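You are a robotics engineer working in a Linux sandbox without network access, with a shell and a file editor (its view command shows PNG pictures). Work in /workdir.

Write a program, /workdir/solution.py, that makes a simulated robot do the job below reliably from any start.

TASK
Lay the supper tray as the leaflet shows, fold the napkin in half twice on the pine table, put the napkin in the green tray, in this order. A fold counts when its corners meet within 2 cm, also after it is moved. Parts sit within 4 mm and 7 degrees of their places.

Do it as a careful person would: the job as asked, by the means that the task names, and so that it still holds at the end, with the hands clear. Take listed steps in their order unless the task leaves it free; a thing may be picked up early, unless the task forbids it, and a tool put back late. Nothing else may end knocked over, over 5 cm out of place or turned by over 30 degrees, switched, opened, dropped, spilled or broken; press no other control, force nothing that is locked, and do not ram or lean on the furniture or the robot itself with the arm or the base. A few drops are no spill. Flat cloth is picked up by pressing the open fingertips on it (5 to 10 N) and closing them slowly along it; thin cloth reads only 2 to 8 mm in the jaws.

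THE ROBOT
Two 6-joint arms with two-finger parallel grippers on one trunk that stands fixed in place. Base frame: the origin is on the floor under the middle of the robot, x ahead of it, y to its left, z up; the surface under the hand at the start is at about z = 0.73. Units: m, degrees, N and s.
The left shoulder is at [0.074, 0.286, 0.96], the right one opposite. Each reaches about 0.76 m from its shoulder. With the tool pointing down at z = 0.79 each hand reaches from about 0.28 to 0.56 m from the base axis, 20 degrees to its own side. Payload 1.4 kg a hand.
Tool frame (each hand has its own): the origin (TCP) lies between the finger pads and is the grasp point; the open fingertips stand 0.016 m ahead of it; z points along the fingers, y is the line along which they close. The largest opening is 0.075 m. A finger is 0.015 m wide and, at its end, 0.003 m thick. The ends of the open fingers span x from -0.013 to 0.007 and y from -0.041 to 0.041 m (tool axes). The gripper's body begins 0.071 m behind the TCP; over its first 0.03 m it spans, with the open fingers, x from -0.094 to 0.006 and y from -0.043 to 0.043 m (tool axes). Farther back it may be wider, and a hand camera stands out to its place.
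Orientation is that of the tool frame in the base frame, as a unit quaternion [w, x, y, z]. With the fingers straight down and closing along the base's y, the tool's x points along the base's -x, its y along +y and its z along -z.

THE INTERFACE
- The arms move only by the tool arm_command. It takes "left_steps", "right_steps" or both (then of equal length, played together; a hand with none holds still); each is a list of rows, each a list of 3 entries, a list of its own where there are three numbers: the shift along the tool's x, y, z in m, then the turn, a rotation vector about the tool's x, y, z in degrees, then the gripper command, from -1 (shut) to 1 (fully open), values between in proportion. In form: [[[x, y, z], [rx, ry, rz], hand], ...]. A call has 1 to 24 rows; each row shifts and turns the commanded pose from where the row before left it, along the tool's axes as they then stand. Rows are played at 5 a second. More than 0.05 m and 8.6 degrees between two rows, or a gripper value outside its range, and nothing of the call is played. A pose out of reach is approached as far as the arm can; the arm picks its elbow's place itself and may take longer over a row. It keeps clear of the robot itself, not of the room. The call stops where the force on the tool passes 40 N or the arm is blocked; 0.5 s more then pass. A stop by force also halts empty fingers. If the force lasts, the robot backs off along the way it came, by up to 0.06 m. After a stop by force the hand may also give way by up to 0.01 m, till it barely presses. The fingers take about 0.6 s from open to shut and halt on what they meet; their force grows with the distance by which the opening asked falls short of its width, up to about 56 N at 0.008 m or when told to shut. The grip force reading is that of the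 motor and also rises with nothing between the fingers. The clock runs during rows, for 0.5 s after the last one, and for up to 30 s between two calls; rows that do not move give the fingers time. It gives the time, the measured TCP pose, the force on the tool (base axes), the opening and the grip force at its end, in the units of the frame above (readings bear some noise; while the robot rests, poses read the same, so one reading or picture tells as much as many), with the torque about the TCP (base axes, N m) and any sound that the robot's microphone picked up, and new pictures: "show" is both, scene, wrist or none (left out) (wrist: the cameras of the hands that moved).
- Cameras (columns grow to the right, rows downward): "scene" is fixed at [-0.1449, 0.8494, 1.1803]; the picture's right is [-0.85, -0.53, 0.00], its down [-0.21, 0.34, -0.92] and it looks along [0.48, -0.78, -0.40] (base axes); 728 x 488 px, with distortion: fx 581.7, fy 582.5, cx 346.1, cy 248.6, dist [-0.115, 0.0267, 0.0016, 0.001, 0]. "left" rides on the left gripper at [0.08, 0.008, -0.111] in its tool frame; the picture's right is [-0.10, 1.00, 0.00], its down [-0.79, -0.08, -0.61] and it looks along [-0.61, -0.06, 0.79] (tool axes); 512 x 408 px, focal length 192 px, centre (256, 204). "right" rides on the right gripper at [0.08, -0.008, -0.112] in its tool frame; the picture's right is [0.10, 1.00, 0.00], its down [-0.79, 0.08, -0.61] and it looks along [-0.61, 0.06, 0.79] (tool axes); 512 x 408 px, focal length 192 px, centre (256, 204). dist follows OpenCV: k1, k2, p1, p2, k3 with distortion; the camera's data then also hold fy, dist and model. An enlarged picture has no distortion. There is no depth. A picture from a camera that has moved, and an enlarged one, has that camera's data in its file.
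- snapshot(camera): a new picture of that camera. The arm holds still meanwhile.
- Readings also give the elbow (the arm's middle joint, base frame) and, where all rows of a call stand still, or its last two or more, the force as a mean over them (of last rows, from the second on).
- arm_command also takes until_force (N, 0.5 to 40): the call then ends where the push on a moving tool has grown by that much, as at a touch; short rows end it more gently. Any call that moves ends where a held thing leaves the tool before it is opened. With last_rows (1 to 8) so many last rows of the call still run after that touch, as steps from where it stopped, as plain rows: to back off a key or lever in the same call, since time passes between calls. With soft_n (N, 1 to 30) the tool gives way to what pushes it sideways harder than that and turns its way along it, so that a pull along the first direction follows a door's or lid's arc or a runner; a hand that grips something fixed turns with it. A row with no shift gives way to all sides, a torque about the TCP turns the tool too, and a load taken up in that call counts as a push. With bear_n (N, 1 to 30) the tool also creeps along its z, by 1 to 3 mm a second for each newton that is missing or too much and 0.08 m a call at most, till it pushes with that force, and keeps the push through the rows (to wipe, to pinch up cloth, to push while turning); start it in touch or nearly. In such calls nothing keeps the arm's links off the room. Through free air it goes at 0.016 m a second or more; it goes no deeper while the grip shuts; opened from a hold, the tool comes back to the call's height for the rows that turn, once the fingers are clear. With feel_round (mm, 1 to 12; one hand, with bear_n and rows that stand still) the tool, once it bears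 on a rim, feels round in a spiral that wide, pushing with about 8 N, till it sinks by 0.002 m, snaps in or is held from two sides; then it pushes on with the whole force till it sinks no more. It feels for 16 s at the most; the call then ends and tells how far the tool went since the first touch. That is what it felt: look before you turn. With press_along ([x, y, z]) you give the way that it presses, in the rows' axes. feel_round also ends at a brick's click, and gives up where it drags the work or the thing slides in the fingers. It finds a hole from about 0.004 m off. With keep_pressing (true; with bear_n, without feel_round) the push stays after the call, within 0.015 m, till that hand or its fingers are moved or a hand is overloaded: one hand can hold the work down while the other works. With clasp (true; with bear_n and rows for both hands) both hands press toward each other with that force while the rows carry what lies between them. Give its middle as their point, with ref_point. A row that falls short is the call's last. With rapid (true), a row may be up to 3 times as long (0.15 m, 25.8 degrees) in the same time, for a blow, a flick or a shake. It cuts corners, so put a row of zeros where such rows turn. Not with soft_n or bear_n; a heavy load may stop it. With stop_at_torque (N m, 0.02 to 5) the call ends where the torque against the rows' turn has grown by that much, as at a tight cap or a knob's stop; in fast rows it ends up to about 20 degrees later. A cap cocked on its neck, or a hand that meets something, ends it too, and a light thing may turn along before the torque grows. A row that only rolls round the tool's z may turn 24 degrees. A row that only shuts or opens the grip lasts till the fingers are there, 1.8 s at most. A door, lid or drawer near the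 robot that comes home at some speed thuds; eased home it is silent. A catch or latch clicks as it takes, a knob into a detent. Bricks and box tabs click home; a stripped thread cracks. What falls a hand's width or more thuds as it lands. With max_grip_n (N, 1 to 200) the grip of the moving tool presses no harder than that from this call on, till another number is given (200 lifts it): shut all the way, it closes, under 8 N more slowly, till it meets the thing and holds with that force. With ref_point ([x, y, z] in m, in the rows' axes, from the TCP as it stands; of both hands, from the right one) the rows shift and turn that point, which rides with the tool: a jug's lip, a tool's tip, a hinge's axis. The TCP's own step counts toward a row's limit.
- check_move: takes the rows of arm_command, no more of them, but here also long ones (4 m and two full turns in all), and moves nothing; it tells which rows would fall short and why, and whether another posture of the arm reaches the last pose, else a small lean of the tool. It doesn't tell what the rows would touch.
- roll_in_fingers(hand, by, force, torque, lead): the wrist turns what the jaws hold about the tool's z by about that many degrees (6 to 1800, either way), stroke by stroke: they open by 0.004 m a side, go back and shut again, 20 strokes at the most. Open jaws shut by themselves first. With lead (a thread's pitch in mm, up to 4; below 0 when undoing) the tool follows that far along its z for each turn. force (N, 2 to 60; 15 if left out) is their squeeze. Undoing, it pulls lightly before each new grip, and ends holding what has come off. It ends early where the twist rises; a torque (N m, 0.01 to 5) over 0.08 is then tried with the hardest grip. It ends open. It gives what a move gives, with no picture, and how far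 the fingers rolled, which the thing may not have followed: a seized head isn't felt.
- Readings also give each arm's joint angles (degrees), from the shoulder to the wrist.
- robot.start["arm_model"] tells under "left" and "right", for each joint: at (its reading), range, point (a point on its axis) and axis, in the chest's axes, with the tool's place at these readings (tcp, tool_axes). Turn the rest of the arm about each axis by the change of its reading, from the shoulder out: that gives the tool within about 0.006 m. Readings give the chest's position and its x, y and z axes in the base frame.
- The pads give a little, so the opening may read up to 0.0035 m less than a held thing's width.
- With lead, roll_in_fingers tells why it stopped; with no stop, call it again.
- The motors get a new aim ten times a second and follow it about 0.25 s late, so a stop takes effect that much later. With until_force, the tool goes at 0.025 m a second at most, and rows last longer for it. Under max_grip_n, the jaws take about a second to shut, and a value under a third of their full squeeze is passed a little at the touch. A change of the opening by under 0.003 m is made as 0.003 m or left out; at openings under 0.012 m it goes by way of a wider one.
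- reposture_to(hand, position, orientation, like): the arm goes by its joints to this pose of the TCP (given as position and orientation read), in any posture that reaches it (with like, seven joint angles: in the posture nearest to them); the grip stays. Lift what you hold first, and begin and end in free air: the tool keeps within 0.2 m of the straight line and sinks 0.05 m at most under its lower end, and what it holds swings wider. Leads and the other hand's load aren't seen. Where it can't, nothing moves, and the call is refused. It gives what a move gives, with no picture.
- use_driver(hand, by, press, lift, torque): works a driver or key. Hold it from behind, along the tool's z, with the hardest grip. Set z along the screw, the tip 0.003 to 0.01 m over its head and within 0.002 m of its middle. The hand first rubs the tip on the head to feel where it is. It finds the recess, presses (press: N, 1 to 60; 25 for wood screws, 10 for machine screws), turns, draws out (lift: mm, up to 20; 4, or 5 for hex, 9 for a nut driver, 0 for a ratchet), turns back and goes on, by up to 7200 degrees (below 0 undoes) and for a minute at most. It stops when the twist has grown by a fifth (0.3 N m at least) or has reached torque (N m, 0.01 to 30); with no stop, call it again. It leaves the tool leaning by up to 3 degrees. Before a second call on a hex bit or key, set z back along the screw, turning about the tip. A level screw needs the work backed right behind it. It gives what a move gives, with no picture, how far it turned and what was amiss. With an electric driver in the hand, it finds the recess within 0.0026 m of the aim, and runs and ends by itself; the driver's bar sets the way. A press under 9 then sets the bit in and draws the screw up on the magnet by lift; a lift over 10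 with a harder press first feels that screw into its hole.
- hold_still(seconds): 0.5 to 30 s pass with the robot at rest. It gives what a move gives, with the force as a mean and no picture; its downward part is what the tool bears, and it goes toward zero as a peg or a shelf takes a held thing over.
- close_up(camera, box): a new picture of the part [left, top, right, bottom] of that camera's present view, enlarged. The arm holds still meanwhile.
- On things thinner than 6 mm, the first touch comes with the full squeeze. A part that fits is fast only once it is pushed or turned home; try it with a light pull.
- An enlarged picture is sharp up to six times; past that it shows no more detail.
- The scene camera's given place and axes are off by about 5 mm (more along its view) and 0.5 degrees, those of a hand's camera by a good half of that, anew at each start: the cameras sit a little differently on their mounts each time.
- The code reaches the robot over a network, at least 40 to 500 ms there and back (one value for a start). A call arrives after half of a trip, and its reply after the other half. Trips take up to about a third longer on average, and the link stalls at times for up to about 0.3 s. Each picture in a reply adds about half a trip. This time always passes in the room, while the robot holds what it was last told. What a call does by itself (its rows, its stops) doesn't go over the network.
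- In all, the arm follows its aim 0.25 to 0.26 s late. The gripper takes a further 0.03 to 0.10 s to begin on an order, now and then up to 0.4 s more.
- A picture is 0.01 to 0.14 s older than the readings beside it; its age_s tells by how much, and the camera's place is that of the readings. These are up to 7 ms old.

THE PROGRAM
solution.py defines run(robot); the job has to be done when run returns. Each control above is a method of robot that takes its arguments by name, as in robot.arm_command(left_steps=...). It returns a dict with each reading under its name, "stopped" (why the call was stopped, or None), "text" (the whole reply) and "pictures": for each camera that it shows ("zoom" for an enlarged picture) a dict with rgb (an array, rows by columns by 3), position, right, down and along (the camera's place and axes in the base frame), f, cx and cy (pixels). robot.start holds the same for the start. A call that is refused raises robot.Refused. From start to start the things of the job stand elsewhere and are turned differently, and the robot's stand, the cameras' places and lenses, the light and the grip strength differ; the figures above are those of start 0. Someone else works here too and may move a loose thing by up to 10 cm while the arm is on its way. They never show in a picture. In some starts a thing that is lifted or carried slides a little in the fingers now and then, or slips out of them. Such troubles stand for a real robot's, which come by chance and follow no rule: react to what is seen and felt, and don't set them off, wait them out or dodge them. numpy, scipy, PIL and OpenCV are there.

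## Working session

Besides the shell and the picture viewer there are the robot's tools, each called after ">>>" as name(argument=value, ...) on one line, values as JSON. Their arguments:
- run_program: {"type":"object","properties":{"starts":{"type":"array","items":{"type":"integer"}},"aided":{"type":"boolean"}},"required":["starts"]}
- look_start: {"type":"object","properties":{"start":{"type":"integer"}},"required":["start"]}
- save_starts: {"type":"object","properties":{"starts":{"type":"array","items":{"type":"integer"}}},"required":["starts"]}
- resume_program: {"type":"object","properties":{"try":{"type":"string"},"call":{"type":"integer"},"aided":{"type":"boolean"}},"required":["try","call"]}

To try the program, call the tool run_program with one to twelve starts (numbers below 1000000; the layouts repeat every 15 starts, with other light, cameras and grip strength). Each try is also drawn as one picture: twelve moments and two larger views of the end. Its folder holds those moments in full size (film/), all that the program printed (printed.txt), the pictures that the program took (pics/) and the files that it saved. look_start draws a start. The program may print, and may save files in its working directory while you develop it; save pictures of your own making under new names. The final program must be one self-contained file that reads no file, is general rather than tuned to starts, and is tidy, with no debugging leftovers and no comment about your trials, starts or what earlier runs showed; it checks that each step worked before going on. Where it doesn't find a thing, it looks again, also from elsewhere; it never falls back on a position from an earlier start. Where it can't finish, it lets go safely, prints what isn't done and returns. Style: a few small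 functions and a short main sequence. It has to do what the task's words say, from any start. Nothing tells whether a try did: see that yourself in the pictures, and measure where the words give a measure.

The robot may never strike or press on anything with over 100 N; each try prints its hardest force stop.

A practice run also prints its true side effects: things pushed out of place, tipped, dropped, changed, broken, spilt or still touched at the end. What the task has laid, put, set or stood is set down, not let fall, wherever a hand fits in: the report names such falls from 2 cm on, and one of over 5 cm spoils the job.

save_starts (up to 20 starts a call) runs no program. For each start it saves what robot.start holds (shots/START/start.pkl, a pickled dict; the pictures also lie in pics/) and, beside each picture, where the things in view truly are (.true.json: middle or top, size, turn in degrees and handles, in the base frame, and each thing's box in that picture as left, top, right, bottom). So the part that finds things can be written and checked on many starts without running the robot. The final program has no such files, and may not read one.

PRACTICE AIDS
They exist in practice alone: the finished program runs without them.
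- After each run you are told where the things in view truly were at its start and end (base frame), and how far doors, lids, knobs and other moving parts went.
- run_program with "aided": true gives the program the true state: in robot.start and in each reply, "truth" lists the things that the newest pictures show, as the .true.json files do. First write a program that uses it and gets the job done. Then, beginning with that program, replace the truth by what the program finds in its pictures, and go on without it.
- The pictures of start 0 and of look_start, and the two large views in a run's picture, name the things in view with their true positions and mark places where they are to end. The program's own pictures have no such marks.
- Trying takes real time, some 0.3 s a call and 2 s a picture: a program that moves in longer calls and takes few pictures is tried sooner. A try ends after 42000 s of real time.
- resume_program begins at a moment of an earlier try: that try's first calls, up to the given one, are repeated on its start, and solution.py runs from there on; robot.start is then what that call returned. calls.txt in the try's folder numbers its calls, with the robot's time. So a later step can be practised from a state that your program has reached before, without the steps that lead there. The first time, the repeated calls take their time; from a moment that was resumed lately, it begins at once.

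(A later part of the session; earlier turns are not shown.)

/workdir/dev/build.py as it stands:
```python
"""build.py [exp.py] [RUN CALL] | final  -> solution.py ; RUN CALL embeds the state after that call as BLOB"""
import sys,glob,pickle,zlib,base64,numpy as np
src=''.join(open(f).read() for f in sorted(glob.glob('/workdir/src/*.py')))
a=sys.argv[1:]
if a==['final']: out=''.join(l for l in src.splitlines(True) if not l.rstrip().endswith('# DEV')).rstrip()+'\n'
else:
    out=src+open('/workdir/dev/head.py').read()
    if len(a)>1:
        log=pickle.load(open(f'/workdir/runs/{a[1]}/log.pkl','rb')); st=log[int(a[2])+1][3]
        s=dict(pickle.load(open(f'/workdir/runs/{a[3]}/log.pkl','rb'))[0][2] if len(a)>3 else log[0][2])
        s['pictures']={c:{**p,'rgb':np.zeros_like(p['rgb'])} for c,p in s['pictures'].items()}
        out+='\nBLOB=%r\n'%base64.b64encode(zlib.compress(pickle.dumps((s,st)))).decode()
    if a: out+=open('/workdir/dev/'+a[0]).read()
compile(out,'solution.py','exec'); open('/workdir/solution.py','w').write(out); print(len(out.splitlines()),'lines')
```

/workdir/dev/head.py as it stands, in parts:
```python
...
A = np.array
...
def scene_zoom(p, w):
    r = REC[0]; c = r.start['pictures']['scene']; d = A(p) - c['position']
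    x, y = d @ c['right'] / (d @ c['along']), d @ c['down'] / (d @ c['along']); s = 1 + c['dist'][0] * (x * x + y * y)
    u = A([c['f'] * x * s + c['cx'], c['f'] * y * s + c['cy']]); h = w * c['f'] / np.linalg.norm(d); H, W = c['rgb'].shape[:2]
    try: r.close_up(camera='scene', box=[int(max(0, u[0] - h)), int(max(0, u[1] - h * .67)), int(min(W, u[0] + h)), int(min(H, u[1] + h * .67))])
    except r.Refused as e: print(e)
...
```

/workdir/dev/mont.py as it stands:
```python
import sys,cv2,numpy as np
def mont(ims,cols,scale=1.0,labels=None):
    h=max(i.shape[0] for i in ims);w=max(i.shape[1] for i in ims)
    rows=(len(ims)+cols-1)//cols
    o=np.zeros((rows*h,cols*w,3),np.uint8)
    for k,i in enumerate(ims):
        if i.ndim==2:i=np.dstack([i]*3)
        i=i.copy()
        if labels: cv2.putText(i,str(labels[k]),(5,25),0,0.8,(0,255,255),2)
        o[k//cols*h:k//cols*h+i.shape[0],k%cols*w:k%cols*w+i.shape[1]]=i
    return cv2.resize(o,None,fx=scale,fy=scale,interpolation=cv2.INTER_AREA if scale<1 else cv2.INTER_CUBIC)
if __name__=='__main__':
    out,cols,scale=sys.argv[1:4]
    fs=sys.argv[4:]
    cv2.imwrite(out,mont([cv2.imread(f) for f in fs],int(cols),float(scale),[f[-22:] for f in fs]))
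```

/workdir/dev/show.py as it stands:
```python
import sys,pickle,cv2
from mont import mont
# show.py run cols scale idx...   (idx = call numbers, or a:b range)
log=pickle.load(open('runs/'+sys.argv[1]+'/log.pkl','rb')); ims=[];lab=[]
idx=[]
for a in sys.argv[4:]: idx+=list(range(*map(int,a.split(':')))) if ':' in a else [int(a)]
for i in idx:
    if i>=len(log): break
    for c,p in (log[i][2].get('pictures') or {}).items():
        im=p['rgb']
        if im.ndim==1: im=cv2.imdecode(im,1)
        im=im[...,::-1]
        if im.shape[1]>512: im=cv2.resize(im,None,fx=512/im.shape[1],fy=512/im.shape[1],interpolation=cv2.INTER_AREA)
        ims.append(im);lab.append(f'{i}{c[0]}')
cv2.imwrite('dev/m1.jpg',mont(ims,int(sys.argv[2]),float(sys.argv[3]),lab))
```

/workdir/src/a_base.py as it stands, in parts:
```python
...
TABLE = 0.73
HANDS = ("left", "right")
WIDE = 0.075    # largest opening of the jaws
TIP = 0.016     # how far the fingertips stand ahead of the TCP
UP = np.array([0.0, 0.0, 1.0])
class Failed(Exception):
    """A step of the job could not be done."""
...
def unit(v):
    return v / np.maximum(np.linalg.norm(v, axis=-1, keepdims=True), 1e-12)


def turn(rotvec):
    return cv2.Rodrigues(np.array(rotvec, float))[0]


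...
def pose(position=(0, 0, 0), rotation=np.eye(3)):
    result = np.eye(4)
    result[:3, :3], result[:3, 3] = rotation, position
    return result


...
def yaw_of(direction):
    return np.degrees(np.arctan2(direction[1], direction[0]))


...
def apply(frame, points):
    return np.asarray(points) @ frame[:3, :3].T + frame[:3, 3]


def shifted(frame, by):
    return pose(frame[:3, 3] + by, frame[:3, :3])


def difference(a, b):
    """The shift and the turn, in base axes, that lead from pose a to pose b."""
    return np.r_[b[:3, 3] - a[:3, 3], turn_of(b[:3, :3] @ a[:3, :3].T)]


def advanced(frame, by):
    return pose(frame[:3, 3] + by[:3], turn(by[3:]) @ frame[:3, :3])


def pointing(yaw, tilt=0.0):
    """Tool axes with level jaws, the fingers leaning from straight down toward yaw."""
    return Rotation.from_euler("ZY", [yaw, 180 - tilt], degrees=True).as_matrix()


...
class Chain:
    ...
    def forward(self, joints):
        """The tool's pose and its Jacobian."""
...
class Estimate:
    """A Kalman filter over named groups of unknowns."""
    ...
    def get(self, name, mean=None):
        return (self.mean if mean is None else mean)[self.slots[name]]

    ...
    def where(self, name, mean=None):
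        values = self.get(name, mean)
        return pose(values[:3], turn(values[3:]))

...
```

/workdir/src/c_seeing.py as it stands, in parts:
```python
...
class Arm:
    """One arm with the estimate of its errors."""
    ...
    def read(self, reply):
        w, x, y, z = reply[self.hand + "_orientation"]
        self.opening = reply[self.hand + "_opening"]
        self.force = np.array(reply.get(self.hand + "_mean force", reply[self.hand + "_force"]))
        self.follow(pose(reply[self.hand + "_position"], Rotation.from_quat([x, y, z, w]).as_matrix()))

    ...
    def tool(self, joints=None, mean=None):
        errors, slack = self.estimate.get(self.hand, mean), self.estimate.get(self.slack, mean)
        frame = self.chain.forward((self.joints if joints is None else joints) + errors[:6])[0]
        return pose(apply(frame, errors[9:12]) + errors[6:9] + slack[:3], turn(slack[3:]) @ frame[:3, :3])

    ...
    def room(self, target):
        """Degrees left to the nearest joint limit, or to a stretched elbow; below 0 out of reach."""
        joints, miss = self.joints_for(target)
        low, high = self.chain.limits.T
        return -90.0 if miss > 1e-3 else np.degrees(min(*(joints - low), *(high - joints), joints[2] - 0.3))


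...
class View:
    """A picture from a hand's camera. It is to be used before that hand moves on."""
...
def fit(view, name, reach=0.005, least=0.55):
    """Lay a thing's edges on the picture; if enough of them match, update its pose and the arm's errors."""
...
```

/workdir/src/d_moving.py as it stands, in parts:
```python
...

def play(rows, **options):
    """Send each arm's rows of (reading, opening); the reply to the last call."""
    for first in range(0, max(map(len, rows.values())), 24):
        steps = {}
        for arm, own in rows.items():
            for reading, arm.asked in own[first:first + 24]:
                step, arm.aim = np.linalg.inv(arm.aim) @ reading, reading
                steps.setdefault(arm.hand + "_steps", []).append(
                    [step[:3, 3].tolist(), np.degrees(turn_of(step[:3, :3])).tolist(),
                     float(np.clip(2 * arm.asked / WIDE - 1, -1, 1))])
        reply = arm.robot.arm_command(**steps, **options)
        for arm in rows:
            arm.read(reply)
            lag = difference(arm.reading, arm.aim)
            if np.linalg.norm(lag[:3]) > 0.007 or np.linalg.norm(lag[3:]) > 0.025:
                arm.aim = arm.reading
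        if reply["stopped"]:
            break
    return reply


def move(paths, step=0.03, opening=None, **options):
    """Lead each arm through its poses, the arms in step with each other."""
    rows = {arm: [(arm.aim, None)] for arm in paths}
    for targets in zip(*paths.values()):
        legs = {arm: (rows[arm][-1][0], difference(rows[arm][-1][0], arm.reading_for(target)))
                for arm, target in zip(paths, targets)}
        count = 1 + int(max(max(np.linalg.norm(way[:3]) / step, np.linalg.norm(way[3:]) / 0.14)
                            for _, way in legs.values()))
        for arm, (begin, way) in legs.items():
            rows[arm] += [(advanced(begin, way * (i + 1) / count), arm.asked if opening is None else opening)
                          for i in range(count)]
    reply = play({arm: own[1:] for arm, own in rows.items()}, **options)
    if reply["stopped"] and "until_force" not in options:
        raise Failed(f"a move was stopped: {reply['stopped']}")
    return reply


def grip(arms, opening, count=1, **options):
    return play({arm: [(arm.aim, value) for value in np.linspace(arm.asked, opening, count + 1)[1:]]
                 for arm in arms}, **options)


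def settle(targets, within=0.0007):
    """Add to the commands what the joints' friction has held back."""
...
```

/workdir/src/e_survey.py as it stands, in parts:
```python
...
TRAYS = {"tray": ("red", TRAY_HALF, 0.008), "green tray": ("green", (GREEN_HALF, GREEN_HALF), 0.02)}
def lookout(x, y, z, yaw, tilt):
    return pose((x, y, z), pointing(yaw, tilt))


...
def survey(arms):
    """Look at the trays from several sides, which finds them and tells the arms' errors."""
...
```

View /workdir/dev/m1.jpg

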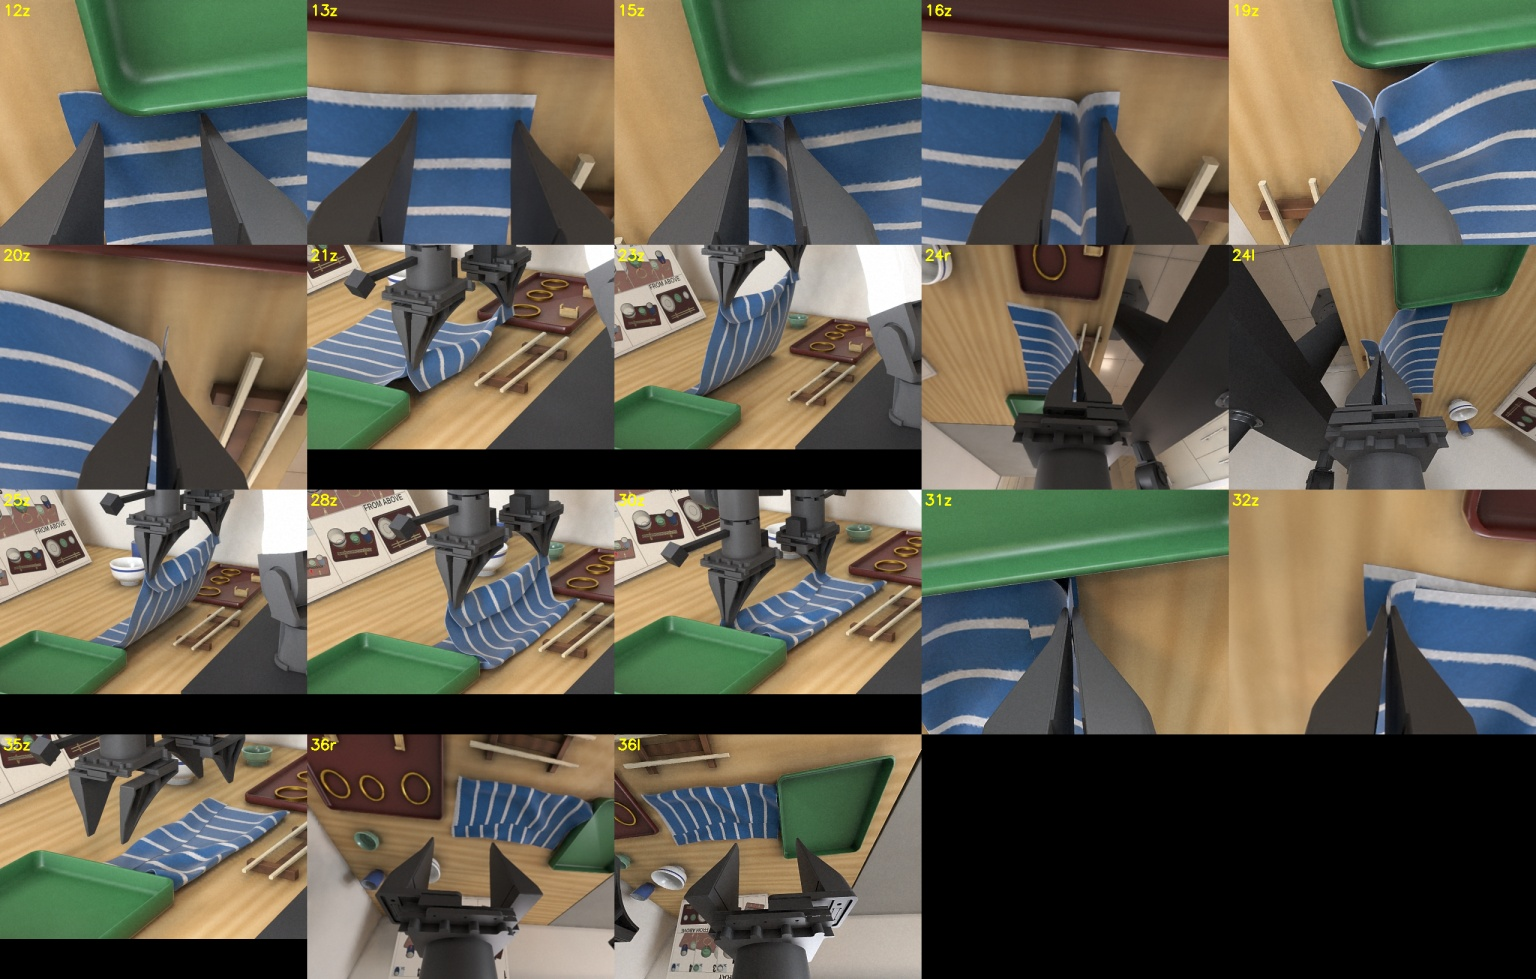

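```bash
cd /workdir
sed -n '/^#18/,$p' runs/006_start34/out.txt | cut -c1-420 | grep -v close_up | head -30; python3 dev/show.py 006_start34 5 0.6 9:40
```

```text
#18 t=42.7   l6 [0.446 0.113 0.78 ] F[-0.3, 0.1, -0.7] o=1.9 g=51 r6 [ 0.424 -0.091  0.783] F[0.1, 0.5, -0.9] o=1.9 g=50
  napkin [[0.717, -0.178, 0.731], [0.738, 0.145, 0.731], [0.437, 0.137, 0.744], [0.407, -0.112, 0.747]] 0.774 0.93
#22 t=47.3   l12 [0.498 0.107 0.929] F[0.2, -1.0, -1.4] o=1.9 g=51 r12 [ 0.455 -0.092  0.937] F[1.2, 1.0, 0.2] o=1.9 g=51
  napkin [[0.64, -0.174, 0.731], [0.651, 0.149, 0.731], [0.491, 0.114, 0.88], [0.437, -0.105, 0.898]] 0.928 0.55
#24 t=50.0 {'show': 'wrist'}  l7 [0.388 0.116 0.925] F[2.4, -3.0, -0.9] o=1.9 g=50 r7 [ 0.382 -0.091  0.915] F[1.4, 1.3, -0.3] o=1.9 g=51
  napkin [[0.585, -0.146, 0.731], [0.564, 0.177, 0.731], [0.386, 0.121, 0.882], [0.366, -0.105, 0.876]] 0.92 0.61
#26 t=52.6   l4 [0.406 0.112 0.892] F[-1.3, -0.4, -0.2] o=1.9 g=51 r4 [ 0.431 -0.094  0.887] F[-4.3, -0.8, 0.3] o=1.9 g=50
#27 t=54.8   l7 [0.492 0.113 0.833] F[-3.9, -0.1, -1.7] o=1.9 g=51 r7 [ 0.514 -0.092  0.838] F[-4.8, -0.6, -0.5] o=1.9 g=51
#29 t=56.8   l7 [0.52 0.11 0.8 ] F[-4.1, -0.5, -0.7] o=1.9 g=51 r7 [ 0.544 -0.089  0.808] F[-9.3, -2.0, -0.7] o=1.9 g=51
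  napkin [[0.592, -0.145, 0.731], [0.565, 0.176, 0.731], [0.503, 0.115, 0.757], [0.485, -0.123, 0.733]] 0.794 0.39
#33 t=60.8   l3 [0.518 0.106 0.799] F[0.9, -0.3, 0.7] o=49.7 g=0 r3 [ 0.548 -0.081  0.802] F[-1.3, -0.1, -0.5] o=49.7 g=0
#34 t=62.2  stopped in row 2 (right hand): the force on the tool passed its limit at 106 N (the readings are from after the stop); the commanded pose is now the measured one l3 [0.535 0.102 0.812] F[-3.4, 1.1, -0.8] o=49.7 g=0 r3 [ 0.517 -0.097  0.755] F[-2.3, -0.3, 1.0] o=49.7 g=0
Traceback (most recent call last):
  File "solution.py", line 661, in run
    try: (globals().get('main') or _run)(rec)
         ~~~~~~~~~~~~~~~~~~~~~~~~~~~~~~~^^^^^
  File "solution.py", line 703, in main
    grip(arms,.05,3); go([0,0,.06],step=.015); scene_zoom(ce+[0,0,.0],.22); nap()
                      ~~^^^^^^^^^^^^^^^^^^^^^
  File "solution.py", line 681, in <lambda>
    go=lambda d,**k:move({a:[p] for a,p in at(d).items()},**k)
                    ~~~~^^^^^^^^^^^^^^^^^^^^^^^^^^^^^^^^^^^^^^
  File "solution.py", line 519, in move
    raise Failed(f"a move was stopped: {reply['stopped']}")
<run_path>.Failed: a move was stopped: stopped in row 2 (right hand): the force on the tool passed its limit at 106 N (the readings are from after the stop); the commanded pose is now the measured one
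wall 697.0797486305237 cpu 4.297641669
```

View /workdir/dev/m1.jpg

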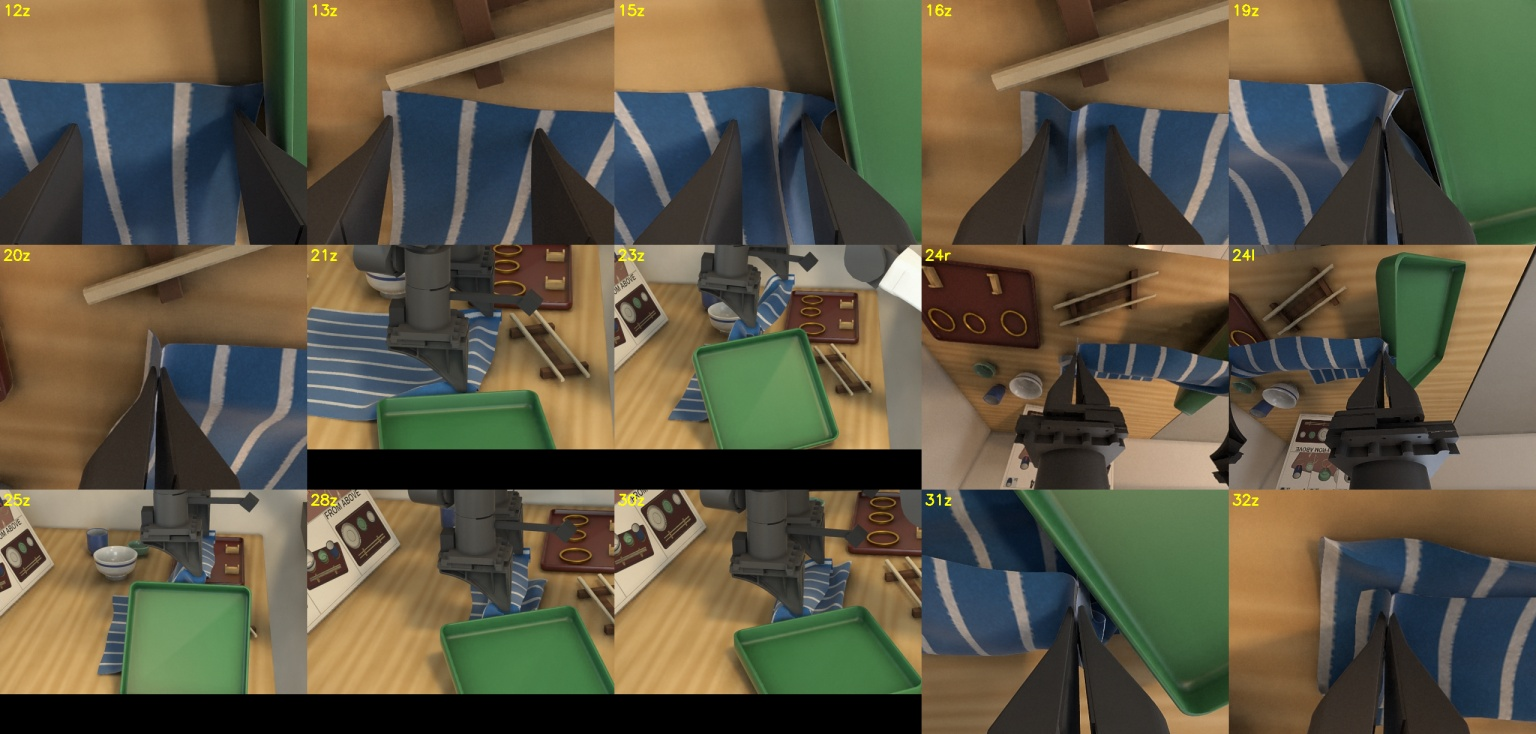

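View /workdir/runs/006_start34/film.png

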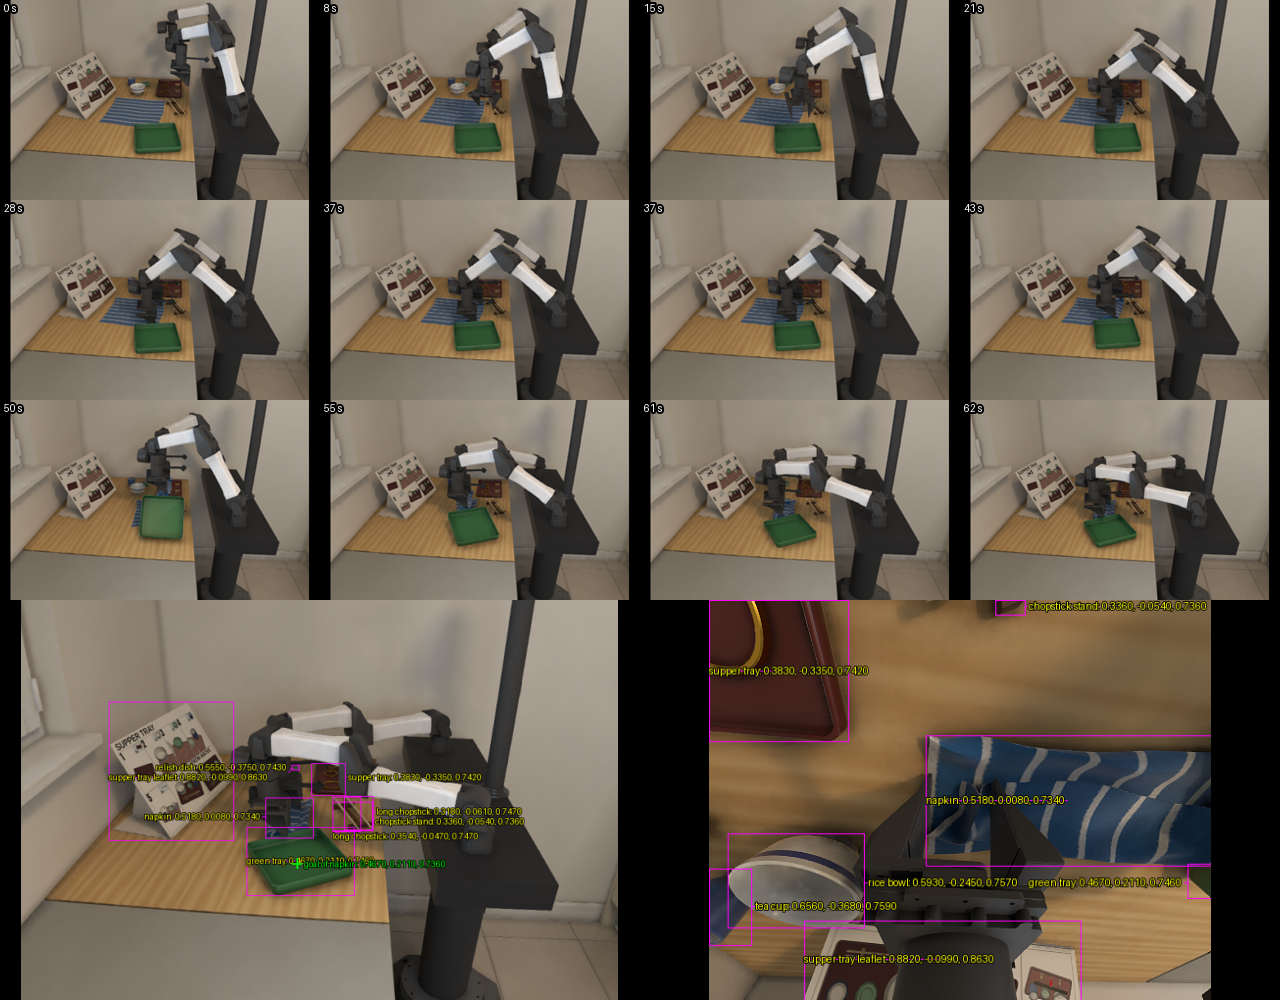

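```bash
cd /workdir
python3 - <<'E'
p='/workdir/src/d_moving.py'; s=open(p).read()
s=s.replace('''            lag = difference(arm.reading, arm.aim)
            if np.linalg.norm(lag[:3]) > 0.007 or np.linalg.norm(lag[3:]) > 0.025:
                arm.aim = arm.reading
        if reply["stopped"]:
            break
''','''            jacobian = arm.chain.forward(arm.joints)[1]
            lag = np.clip(np.linalg.pinv(jacobian) @ difference(arm.reading, arm.aim), -PLAY, PLAY)
            arm.aim = arm.reading if reply["stopped"] else advanced(arm.reading, jacobian @ lag)
        if reply["stopped"]:
            break
''')
s=s.replace('''def play(''','''PLAY = np.radians(0.45)    # how far a joint at rest may lag behind its command


def play(''')
s=s.replace('''        legs = {arm''','''        if min(arm.room(target) for arm, target in zip(paths, targets)) < 0:
            raise Failed("a pose is out of reach")
        legs = {arm''')
open(p,'w').write(s)
p='/workdir/src/c_seeing.py'; s=open(p).read()
s=s.replace("joints[2] - 0.3))","joints[2] - 0.2))")
open(p,'w').write(s)
E
cat > dev/e5.py <<'E'
def tip_pose(point,R): return pose(point-TIP*R[:,2],R)
def pinch(goals,op,F=9,n=12):
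    arms=list(goals)
    x=move({a:[shifted(g,UP*.06)] for a,g in goals.items()},opening=op,show='wrist')
    for a in arms:
        v=View(a,x['pictures'][a.hand])
        for nm in TRAYS: fit(v,nm,.008)
    move({a:[shifted(g,UP*.014)] for a,g in goals.items()},step=.015); settle({a:shifted(g,UP*.014) for a,g in goals.items()},.0015)
    grip(arms,op,7,bear_n=F)
    for a in arms: d=difference(goals[a],a.tool()); print('touch',(d[:3]*1e3).round(1),np.degrees(d[3:]).round(1))
    for _ in range(3):
        x=play({a:[(a.aim@pose((0.0002*(i%2==0),0,0)),o) for i,o in enumerate(np.linspace(a.opening,0,n+1)[1:])]+[(a.aim,0)] for a in arms},bear_n=F)
        if not x['stopped']: break
    move({a:[shifted(g,UP*.045)] for a,g in goals.items()},step=.012)
def main(r):
    est=Estimate(); arms=[Arm(r,h,est) for h in HANDS]; r.arms=arms; left,right=arms
    survey(arms)
    off=est.get('tray')[:3]-r.T['supper tray']['centre']; off[2]=0; print('off',off)
    def nap(tag=''):
        t=r.T['napkin']; C=A(t['own_corners']); print('  napkin',tag,t['own_corners'],t['top_z'],t['lies_open'],'d',[round(np.linalg.norm(C[i]-C[j])*1e3) for i,j in((0,3),(1,2),(0,1),(2,3),(0,2),(1,3))]); return C+off
    def tips(aa):
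        for a in aa: r.close_up(camera=a.hand,box=[156,100,356,260])
    def lay(goals,ends,d,L,op,z0=0,lean=30,spin=0):
        """goals: pinch poses; ends: final fingertip points"""
        Rl=turn(np.cross(UP,d)*np.radians(lean))@turn(UP*np.radians(spin)); aa=list(goals)
        move({a:[shifted(g,UP*(L*.5)),tip_pose(apply(g,[0,0,TIP])+UP*(L+.02+z0*4),turn(UP*np.radians(-spin))@Rl@g[:3,:3])] for a,g in goals.items()},step=.015)
        c=np.mean([a.tool()[:3,3] for a in aa],0); scene_zoom(c-UP*.08,.22); nap('hang')
        P=lambda a,s,z:tip_pose(ends[a]-d*s+UP*(z+z0),Rl@goals[a][:3,:3])
        move({a:[P(a,L+.04,L+.015+z0*4)] for a in aa},step=.015)
        move({a:[P(a,L-.01,L-.012),P(a,L/2-.005,L/2)] for a in aa},step=.012); scene_zoom(c-UP*.1,.22)
        move({a:[P(a,0,.012)] for a in aa},step=.012); tips(aa[:1]); nap('down')
        grip(aa,.03); move({a:[P(a,-.015,.06)] for a in aa},step=.015)
        e=np.mean([ends[a] for a in aa],0)-d*.06
        move({a:[pose([min(e[0],.42)-.02,e[1] if len(aa)==1 else a.tool()[1,3],.93],pointing(0))] for a in aa},opening=WIDE,show='wrist'); scene_zoom(e,.2)
        return nap('laid')
    C=nap(); ce=C.mean(0)
    lays={(53,2):0,(42,4):1,(46,0):2,(51,4):7,(49,2):8,(45,5):11,(45,3):13,(46,-4):12}
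    key=min(lays,key=lambda k:np.hypot(*(A(k)/100-A(r.T['napkin']['centre'])[:2]))); n=lays[key]
    op1,op2,op3,ins={0:(.05,.05,.05,.025),7:(.04,.07,.06,.03),8:(.05,.06,.04,.025),11:(.04,.04,.05,.025),1:(.05,.06,.05,.07),2:(.05,.07,.07,.07)}[n]
    print('LAY',n,op1,op2,op3)
    flat=lambda p:A([p[0],p[1],TABLE])
    ml,mr=flat((C[1]+C[2])/2),flat((C[0]+C[3])/2); u=unit(ml-mr)
    G={}
    for a,p,f in((left,ml-u*ins,-u),(right,mr+u*.025,u)):
        for tilt in (0,10,20,30):
            G[a]=tip_pose(p,pointing(yaw_of(f),tilt))
            if a.room(shifted(G[a],UP*.07))>5: break
        print('tilt',tilt)
    pinch(G,op1); tips(arms)
    if min(a.opening for a in arms)<.0008: return
    d=np.cross(UP,u); L=.161-op1/2
    C=lay(G,{a:apply(G[a],[0,0,TIP])+d*(L-.03) for a in arms},d,L,op1)
    move({right:[lookout(.3,-.3,.93,0,0)]})
    el,er=flat((C[1]+C[2])/2),flat((C[0]+C[3])/2); u=unit(el-er); d=np.cross(UP,u)
    p=(el+er)/2+d*.088
    for tilt in (0,10,20,30,40):
        G={left:tip_pose(p,pointing(yaw_of(-d),tilt))}
        if left.room(shifted(G[left],UP*.07))>15: break
    print('tilt',tilt)
    pinch(G,op2); tips([left])
    if left.opening<.0008: return
    L=.161-op2/2
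    C=lay(G,{left:p+u*.04},u,L,op2)
    c=flat(C.mean(0)); p=c+d*.085+u*(.161-op3/2+.008)
    G={left:tip_pose(p,pointing(yaw_of(-d),tilt))}
    pinch(G,op3); tips([left])
    if left.opening<.0008: return
    g=est.where('green tray'); L=.161-op3+.008; v=g[:3,1]
    lay(G,{left:g[:3,3]+v*(L-.075)},v,L,op3,z0=.006,lean=20,spin=yaw_of(v)-yaw_of(u))
E
python3 dev/build.py e5.py
```

```text
737 lines
```

>>> run_program(starts=[30,37,38,41,31,32], aided=true)

```text
start 30: the program ran to its end; ended at 95 s after 46 calls; force stops 0; side effects: none; picture: runs/007_start30/film.png
truly, at the start (base frame, m): rice bowl middle [0.555, -0.229, 0.757], turned 175.0 degrees; relish dish middle [0.62, -0.396, 0.743], turned 120.0 degrees; tea cup middle [0.498, -0.352, 0.759], turned 41.0 degrees; long chopstick middle [0.271, 0.068, 0.747], turned 75.0 degrees; long chopstick middle [0.308, 0.058, 0.747], turned 75.0 degrees; napkin middle [0.53, 0.02, 0.73], its own corners [[0.693, -0.151, 0.731], [0.698, 0.172, 0.731], [0.376, 0.184, 0.731], [0.37, -0.138, 0.731]], 100% lying open; pine table top [0.598, -0.01, 0.73], turned 90.0 degrees; basket top [0.486, 0.309, 0.735], turned -77.0 degrees; chopstick stand middle [0.29, 0.063, 0.736], turned -105.0 degrees; supper tray middle [0.333, -0.285, 0.742], turned -90.0 degrees; green tray middle [0.486, 0.309, 0.745], turned -77.0 degrees
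truly, at the end (base frame, m): rice bowl middle [0.555, -0.229, 0.757], turned 175.0 degrees; relish dish middle [0.62, -0.396, 0.743], turned 120.0 degrees; tea cup middle [0.498, -0.352, 0.759], turned 41.0 degrees; long chopstick middle [0.271, 0.068, 0.747], turned 75.0 degrees; long chopstick middle [0.308, 0.058, 0.747], turned 75.0 degrees; napkin middle [0.478, -0.008, 0.742], its own corners [[0.558, -0.097, 0.731], [0.532, -0.069, 0.731], [0.517, -0.068, 0.731], [0.531, -0.102, 0.739]], 25% lying open; pine table top [0.598, -0.01, 0.73], turned 90.0 degrees; basket top [0.486, 0.309, 0.735], turned -77.0 degrees; supper tray middle [0.333, -0.285, 0.742], turned -90.0 degrees; chopstick stand middle [0.29, 0.063, 0.736], turned -105.0 degrees; green tray middle [0.486, 0.309, 0.745], turned -77.0 degrees; supper tray leaflet middle [0.827, -0.09, 0.863], turned -89.0 degrees

start 37: the program ran to its end; ended at 35 s after 15 calls; force stops 0; side effects: su napkin is still touched; picture: runs/007_start37/film.png
truly, at the start (base frame, m): rice bowl middle [0.62, -0.2, 0.757], turned -170.0 degrees; relish dish middle [0.544, -0.357, 0.743], turned 109.0 degrees; tea cup middle [0.695, -0.385, 0.759], turned 22.0 degrees; long chopstick middle [0.29, 0.008, 0.747], turned 87.0 degrees; long chopstick middle [0.328, 0.005, 0.747], turned 87.0 degrees; napkin middle [0.507, 0.036, 0.731], its own corners [[0.673, -0.132, 0.731], [0.672, 0.191, 0.731], [0.351, 0.195, 0.735], [0.35, -0.124, 0.731]], 100% lying open; pine table top [0.648, -0.01, 0.73], turned 90.0 degrees; basket top [0.482, 0.301, 0.735], turned -89.0 degrees; chopstick stand middle [0.309, 0.006, 0.736], turned -93.0 degrees; supper tray middle [0.383, -0.285, 0.742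], turned -90.0 degrees; green tray middle [0.482, 0.301, 0.745], turned -89.0 degrees
truly, at the end (base frame, m): rice bowl middle [0.62, -0.2, 0.757], turned -170.0 degrees; relish dish middle [0.544, -0.357, 0.743], turned 109.0 degrees; tea cup middle [0.695, -0.385, 0.759], turned 22.0 degrees; long chopstick middle [0.29, 0.008, 0.747], turned 87.0 degrees; long chopstick middle [0.328, 0.005, 0.747], turned 87.0 degrees; napkin middle [0.52, 0.027, 0.731], its own corners [[0.649, -0.155, 0.731], [0.693, 0.166, 0.731], [0.374, 0.19, 0.731], [0.382, -0.131, 0.731]], 95% lying open; pine table top [0.648, -0.01, 0.73], turned 90.0 degrees; basket top [0.482, 0.301, 0.735], turned -89.0 degrees; green tray middle [0.482, 0.301, 0.745], turned -89.0 degrees; supper tray middle [0.383, -0.285, 0.742], turned -90.0 degrees; chopstick stand middle [0.309, 0.006, 0.736], turned -93.0 degrees; supper tray leaflet middle [0.9, -0.092, 0.863], turned -88.0 degrees

start 38: the program ran to its end; ended at 62 s after 32 calls; force stops 0; side effects: none; picture: runs/007_start38/film.png
truly, at the start (base frame, m): rice bowl middle [0.533, -0.195, 0.757], turned -135.0 degrees; relish dish middle [0.445, -0.322, 0.743], turned 145.0 degrees; tea cup middle [0.55, -0.338, 0.759], turned -26.0 degrees; long chopstick middle [0.235, 0.055, 0.747], turned 88.0 degrees; long chopstick middle [0.273, 0.053, 0.747], turned 88.0 degrees; napkin middle [0.487, 0.024, 0.731], its own corners [[0.653, -0.145, 0.731], [0.654, 0.178, 0.731], [0.331, 0.186, 0.731], [0.33, -0.137, 0.731]], 100% lying open; pine table top [0.548, -0.01, 0.73], turned 90.0 degrees; basket top [0.354, 0.319, 0.735], turned -100.0 degrees; chopstick stand middle [0.254, 0.054, 0.736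], turned -92.0 degrees; supper tray middle [0.283, -0.285, 0.742], turned -90.0 degrees; green tray middle [0.354, 0.319, 0.745], turned -100.0 degrees
truly, at the end (base frame, m): rice bowl middle [0.533, -0.195, 0.757], turned -135.0 degrees; relish dish middle [0.445, -0.322, 0.743], turned 145.0 degrees; tea cup middle [0.55, -0.338, 0.759], turned -26.0 degrees; long chopstick middle [0.235, 0.055, 0.747], turned 88.0 degrees; long chopstick middle [0.273, 0.053, 0.747], turned 88.0 degrees; napkin middle [0.455, -0.005, 0.732], its own corners [[0.532, -0.17, 0.731], [0.539, 0.143, 0.732], [0.537, 0.147, 0.731], [0.494, -0.159, 0.731]], 51% lying open; pine table top [0.548, -0.01, 0.73], turned 90.0 degrees; chopstick stand middle [0.254, 0.054, 0.736], turned -92.0 degrees; supper tray middle [0.283, -0.285, 0.742], turned -90.0 degrees; green tray middle [0.354, 0.319, 0.745], turned -100.0 degrees; supper tray leaflet middle [0.761, -0.09, 0.863], turned -81.0 degrees

start 41: the program ran to its end; ended at 32 s after 12 calls; force stops 0; side effects: su napkin is still touched; picture: runs/007_start41/film.png
truly, at the start (base frame, m): rice bowl middle [0.57, -0.18, 0.757], turned -69.0 degrees; relish dish middle [0.514, -0.416, 0.743], turned 4.0 degrees; tea cup middle [0.516, -0.33, 0.759], turned -162.0 degrees; long chopstick middle [0.223, 0.01, 0.747], turned 101.0 degrees; long chopstick middle [0.26, 0.017, 0.747], turned 101.0 degrees; napkin middle [0.452, 0.048, 0.73], its own corners [[0.608, -0.129, 0.731], [0.627, 0.193, 0.731], [0.305, 0.218, 0.731], [0.286, -0.104, 0.731]], 100% lying open; pine table top [0.548, -0.01, 0.73], turned 90.0 degrees; basket top [0.296, 0.334, 0.735], turned -92.0 degrees; chopstick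 stand middle [0.242, 0.013, 0.736], turned -79.0 degrees; supper tray middle [0.283, -0.285, 0.742], turned -90.0 degrees; green tray middle [0.296, 0.334, 0.745], turned -92.0 degrees
truly, at the end (base frame, m): rice bowl middle [0.57, -0.18, 0.757], turned -69.0 degrees; long chopstick middle [0.223, 0.01, 0.747], turned 101.0 degrees; long chopstick middle [0.26, 0.017, 0.747], turned 101.0 degrees; napkin middle [0.459, 0.042, 0.731], its own corners [[0.577, -0.151, 0.731], [0.644, 0.166, 0.731], [0.328, 0.219, 0.731], [0.303, -0.101, 0.731]], 98% lying open; pine table top [0.548, -0.01, 0.73], turned 90.0 degrees; basket top [0.296, 0.334, 0.735], turned -92.0 degrees; green tray middle [0.296, 0.334, 0.745], turned -92.0 degrees; chopstick stand middle [0.242, 0.013, 0.736], turned -79.0 degrees; supper tray middle [0.283, -0.285, 0.742], turned -90.0 degrees; supper tray leaflet middle [0.816, -0.092, 0.863], turned -92.0 degrees

start 31: the program ran to its end; ended at 89 s after 33 calls; force stops 0; side effects: none; picture: runs/007_start31/film.png
truly, at the start (base frame, m): rice bowl middle [0.477, -0.196, 0.757], turned 130.0 degrees; relish dish middle [0.606, -0.365, 0.743], turned -120.0 degrees; tea cup middle [0.466, -0.363, 0.759], turned 29.0 degrees; long chopstick middle [0.221, 0.05, 0.747], turned 74.0 degrees; long chopstick middle [0.257, 0.04, 0.747], turned 74.0 degrees; napkin middle [0.42, 0.042, 0.734], its own corners [[0.575, -0.134, 0.731], [0.593, 0.187, 0.731], [0.283, 0.211, 0.759], [0.253, -0.107, 0.731]], 100% lying open; pine table top [0.548, -0.01, 0.73], turned 90.0 degrees; basket top [0.294, 0.297, 0.735], turned -102.0 degrees; supper tray middle [0.283, -0.285, 0.742], turned -90.0 degrees;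 chopstick stand middle [0.239, 0.045, 0.736], turned -106.0 degrees; green tray middle [0.294, 0.297, 0.745], turned -102.0 degrees
truly, at the end (base frame, m): rice bowl middle [0.477, -0.196, 0.757], turned 130.0 degrees; relish dish middle [0.606, -0.365, 0.743], turned -120.0 degrees; tea cup middle [0.466, -0.363, 0.759], turned 29.0 degrees; long chopstick middle [0.221, 0.05, 0.747], turned 74.0 degrees; long chopstick middle [0.257, 0.04, 0.747], turned 74.0 degrees; napkin middle [0.406, 0.013, 0.733], its own corners [[0.468, -0.15, 0.731], [0.481, 0.168, 0.731], [0.451, 0.161, 0.731], [0.464, -0.129, 0.731]], 46% lying open; pine table top [0.548, -0.01, 0.73], turned 90.0 degrees; basket top [0.294, 0.297, 0.735], turned -102.0 degrees; chopstick stand middle [0.239, 0.045, 0.736], turned -106.0 degrees; supper tray middle [0.283, -0.285, 0.742], turned -90.0 degrees; green tray middle [0.294, 0.297, 0.745], turned -102.0 degrees

start 32: the program ran to its end; ended at 89 s after 39 calls; force stops 0; side effects: none; picture: runs/007_start32/film.png
truly, at the start (base frame, m): rice bowl middle [0.527, -0.211, 0.757], turned 98.0 degrees; relish dish middle [0.48, -0.416, 0.743], turned 88.0 degrees; tea cup middle [0.563, -0.382, 0.759], turned 96.0 degrees; long chopstick middle [0.27, -0.046, 0.747], turned 100.0 degrees; long chopstick middle [0.308, -0.04, 0.747], turned 100.0 degrees; napkin middle [0.457, 0.002, 0.736], its own corners [[0.628, -0.159, 0.731], [0.611, 0.164, 0.732], [0.297, 0.149, 0.75], [0.314, -0.163, 0.755]], 98% lying open; pine table top [0.598, -0.06, 0.73], turned 90.0 degrees; basket top [0.368, 0.228, 0.735], turned -87.0 degrees; chopstick stand middle [0.289, -0.043, 0.736], turned -80.0 degrees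; supper tray middle [0.333, -0.335, 0.742], turned -90.0 degrees; green tray middle [0.368, 0.228, 0.745], turned -87.0 degrees
truly, at the end (base frame, m): rice bowl middle [0.527, -0.211, 0.757], turned 98.0 degrees; relish dish middle [0.48, -0.416, 0.743], turned 88.0 degrees; tea cup middle [0.563, -0.382, 0.759], turned 96.0 degrees; long chopstick middle [0.27, -0.046, 0.747], turned 100.0 degrees; long chopstick middle [0.308, -0.04, 0.747], turned 100.0 degrees; napkin middle [0.465, -0.044, 0.747], its own corners [[0.504, -0.123, 0.742], [0.489, -0.009, 0.73], [0.474, -0.04, 0.735], [0.508, -0.074, 0.731]], 18% lying open; pine table top [0.598, -0.06, 0.73], turned 90.0 degrees; basket top [0.368, 0.228, 0.735], turned -87.0 degrees; chopstick stand middle [0.289, -0.043, 0.736], turned -80.0 degrees; supper tray middle [0.333, -0.335, 0.742], turned -90.0 degrees; green tray middle [0.368, 0.228, 0.745], turned -87.0 degrees; supper tray leaflet middle [0.777, -0.142, 0.863], turned -74.0 degrees
```

```bash
cd /workdir; for s in 30 37 38 41 31 32; do echo == $s; grep -E "LAY|touch|bear_n.*l13|napkin (hang|laid)|Error|Failed:|wall|tilt" runs/007_start$s/out.txt | sed -E 's/\[\[.*\]\]//; s/; the commanded pose is now the measured one//; s/\{.bear_n.: 9\}//' | cut -c1-200; done; python3 dev/show.py 007_start30 5 0.6 9:50
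```

```text
== 30
LAY 0 0.05 0.05 0.05
tilt 0
tilt 10
touch [ 1.9 -1.3  2.1] [-0.1 -0.9 -0.1]
touch [1.6 1.9 3.9] [ 0.  -0.3 -0.4]
#12 t=35.3   l13 [0.544 0.148 0.746] F[-3.0, -0.1, 9.5] o=2.1 g=6 r13 [ 0.535 -0.117  0.747] F[-1.6, -1.1, 10.6] o=2.1 g=17
  napkin hang  0.887 0.13 d [18, 48, 311, 321, 338, 295]
  napkin laid  0.758 0.52 d [17, 26, 324, 321, 339, 307]
tilt 10
touch [ 2.9 -0.7  4.7] [-0.1 -0.3 -0.1]
#35 t=77.9   l13 [0.492 0.017 0.747] F[-2.3, 0.9, 9.6] o=2.1 g=22
  napkin hang  0.899 0.13 d [25, 25, 101, 101, 109, 100]
<run_path>.Failed: a pose is out of reach
wall 657.0618362426758 cpu 4.190625600000001
== 37
LAY 7 0.04 0.07 0.06
tilt 0
tilt 0
touch [ 1.5 -0.9  0. ] [-0.  -0.3  0.2]
touch [3.  1.4 5.5] [ 0.1 -0.6 -0. ]
#12 t=32.7   l13 [0.518 0.147 0.746] F[-2.4, 0.2, 9.7] o=0.0 g=39 r13 [ 0.52  -0.095  0.748] F[-3.0, -0.5, 8.9] o=1.9 g=51
wall 221.7073667049408 cpu 3.32063725
== 38
LAY 8 0.05 0.06 0.04
tilt 0
tilt 0
touch [ 2.1 -0.3 -3.4] [ 0.4 -0.2 -0.1]
touch [0.6 0.8 2.7] [ 0.1 -0.6 -0.1]
#10 t=30.4   l13 [0.504 0.147 0.746] F[-3.7, 1.0, 10.3] o=2.1 g=10 r13 [ 0.492 -0.121  0.746] F[-0.6, 0.3, 9.9] o=2.2 g=15
  napkin hang  0.894 0.13 d [10, 31, 323, 318, 328, 313]
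  napkin laid  0.748 0.51 d [40, 5, 320, 317, 324, 313]
tilt 0
touch [-0.3 -1.8 -4.5] [ 0.1 -0.1  0.2]
#30 t=60.5   l13 [0.45  0.015 0.748] F[-1.8, 1.4, 9.3] o=0.0 g=40
wall 451.6052575111389 cpu 3.6910992089999994
== 41
LAY 11 0.04 0.04 0.05
tilt 0
tilt 0
touch [-1.  -0.6  1.4] [-0.  -0.2  0. ]
touch [-0.3  0.4  3.3] [0.1 0.2 0. ]
#9 t=30.6   l13 [0.47  0.184 0.744] F[-3.3, 0.6, 10.2] o=0.0 g=43 r13 [ 0.448 -0.096  0.745] F[-1.3, 1.1, 9.9] o=1.9 g=55
wall 220.10734677314758 cpu 3.143072139
== 31
LAY 1 0.05 0.06 0.05
tilt 0
tilt 0
touch [0.9 0.3 1.5] [-0.   0.   0.4]
touch [-0.2  0.5  2.5] [ 0.1 -0.1  0.2]
#9 t=34.5  stopped in row 11 (right hand): the held thing left the tool l13 [0.452 0.128 0.752] F[0.2, 0.1, -0.9] o=3.4 g=0 r13 [ 0.416 -0.098  0.75 ] F[-0.4, -0.5, -0.2] o=4.1 g=0
#10 t=47.5   l13 [0.455 0.128 0.748] F[-2.1, 0.8, 10.6] o=1.7 g=60 r13 [ 0.42  -0.097  0.746] F[-1.5, -1.0, 10.2] o=1.7 g=60
  napkin hang  0.843 0.56 d [160, 190, 323, 313, 361, 364]
  napkin laid  0.776 0.45 d [17, 28, 320, 294, 310, 304]
tilt 0
touch [ 1.8 -0.2  1.1] [-0.1 -0.1  0.3]
#31 t=87.4   l13 [0.38  0.045 0.747] F[-1.5, 1.7, 10.0] o=0.0 g=46
wall 791.4855110645294 cpu 3.6949010099999997
== 32
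LAY 2 0.05 0.07 0.07
tilt 0
tilt 0
touch [ 1.8  2.  14.3] [-0.3  0.  -0.1]
touch [ 3.8 -2.5 22.5] [ 0.1 -0.2 -0. ]
#8 t=34.0   l13 [0.455 0.088 0.745] F[-1.8, 1.0, 11.4] o=1.5 g=58 r13 [ 0.479 -0.134  0.748] F[-2.7, -0.2, 11.0] o=1.5 g=19
  napkin hang  0.889 0.16 d [15, 103, 296, 229, 243, 283]
  napkin laid  0.77 0.43 d [23, 44, 303, 242, 265, 280]
tilt 10
touch [ 2.4 -2.   7.8] [-0.3  0.  -0.1]
#28 t=73.8   l13 [ 0.437 -0.036  0.749] F[-1.5, 1.3, 9.4] o=2.8 g=17
  napkin hang  0.882 0.18 d [21, 39, 171, 125, 142, 152]
<run_path>.Failed: a pose is out of reach
wall 733.0980935096741 cpu 4.280026349
```

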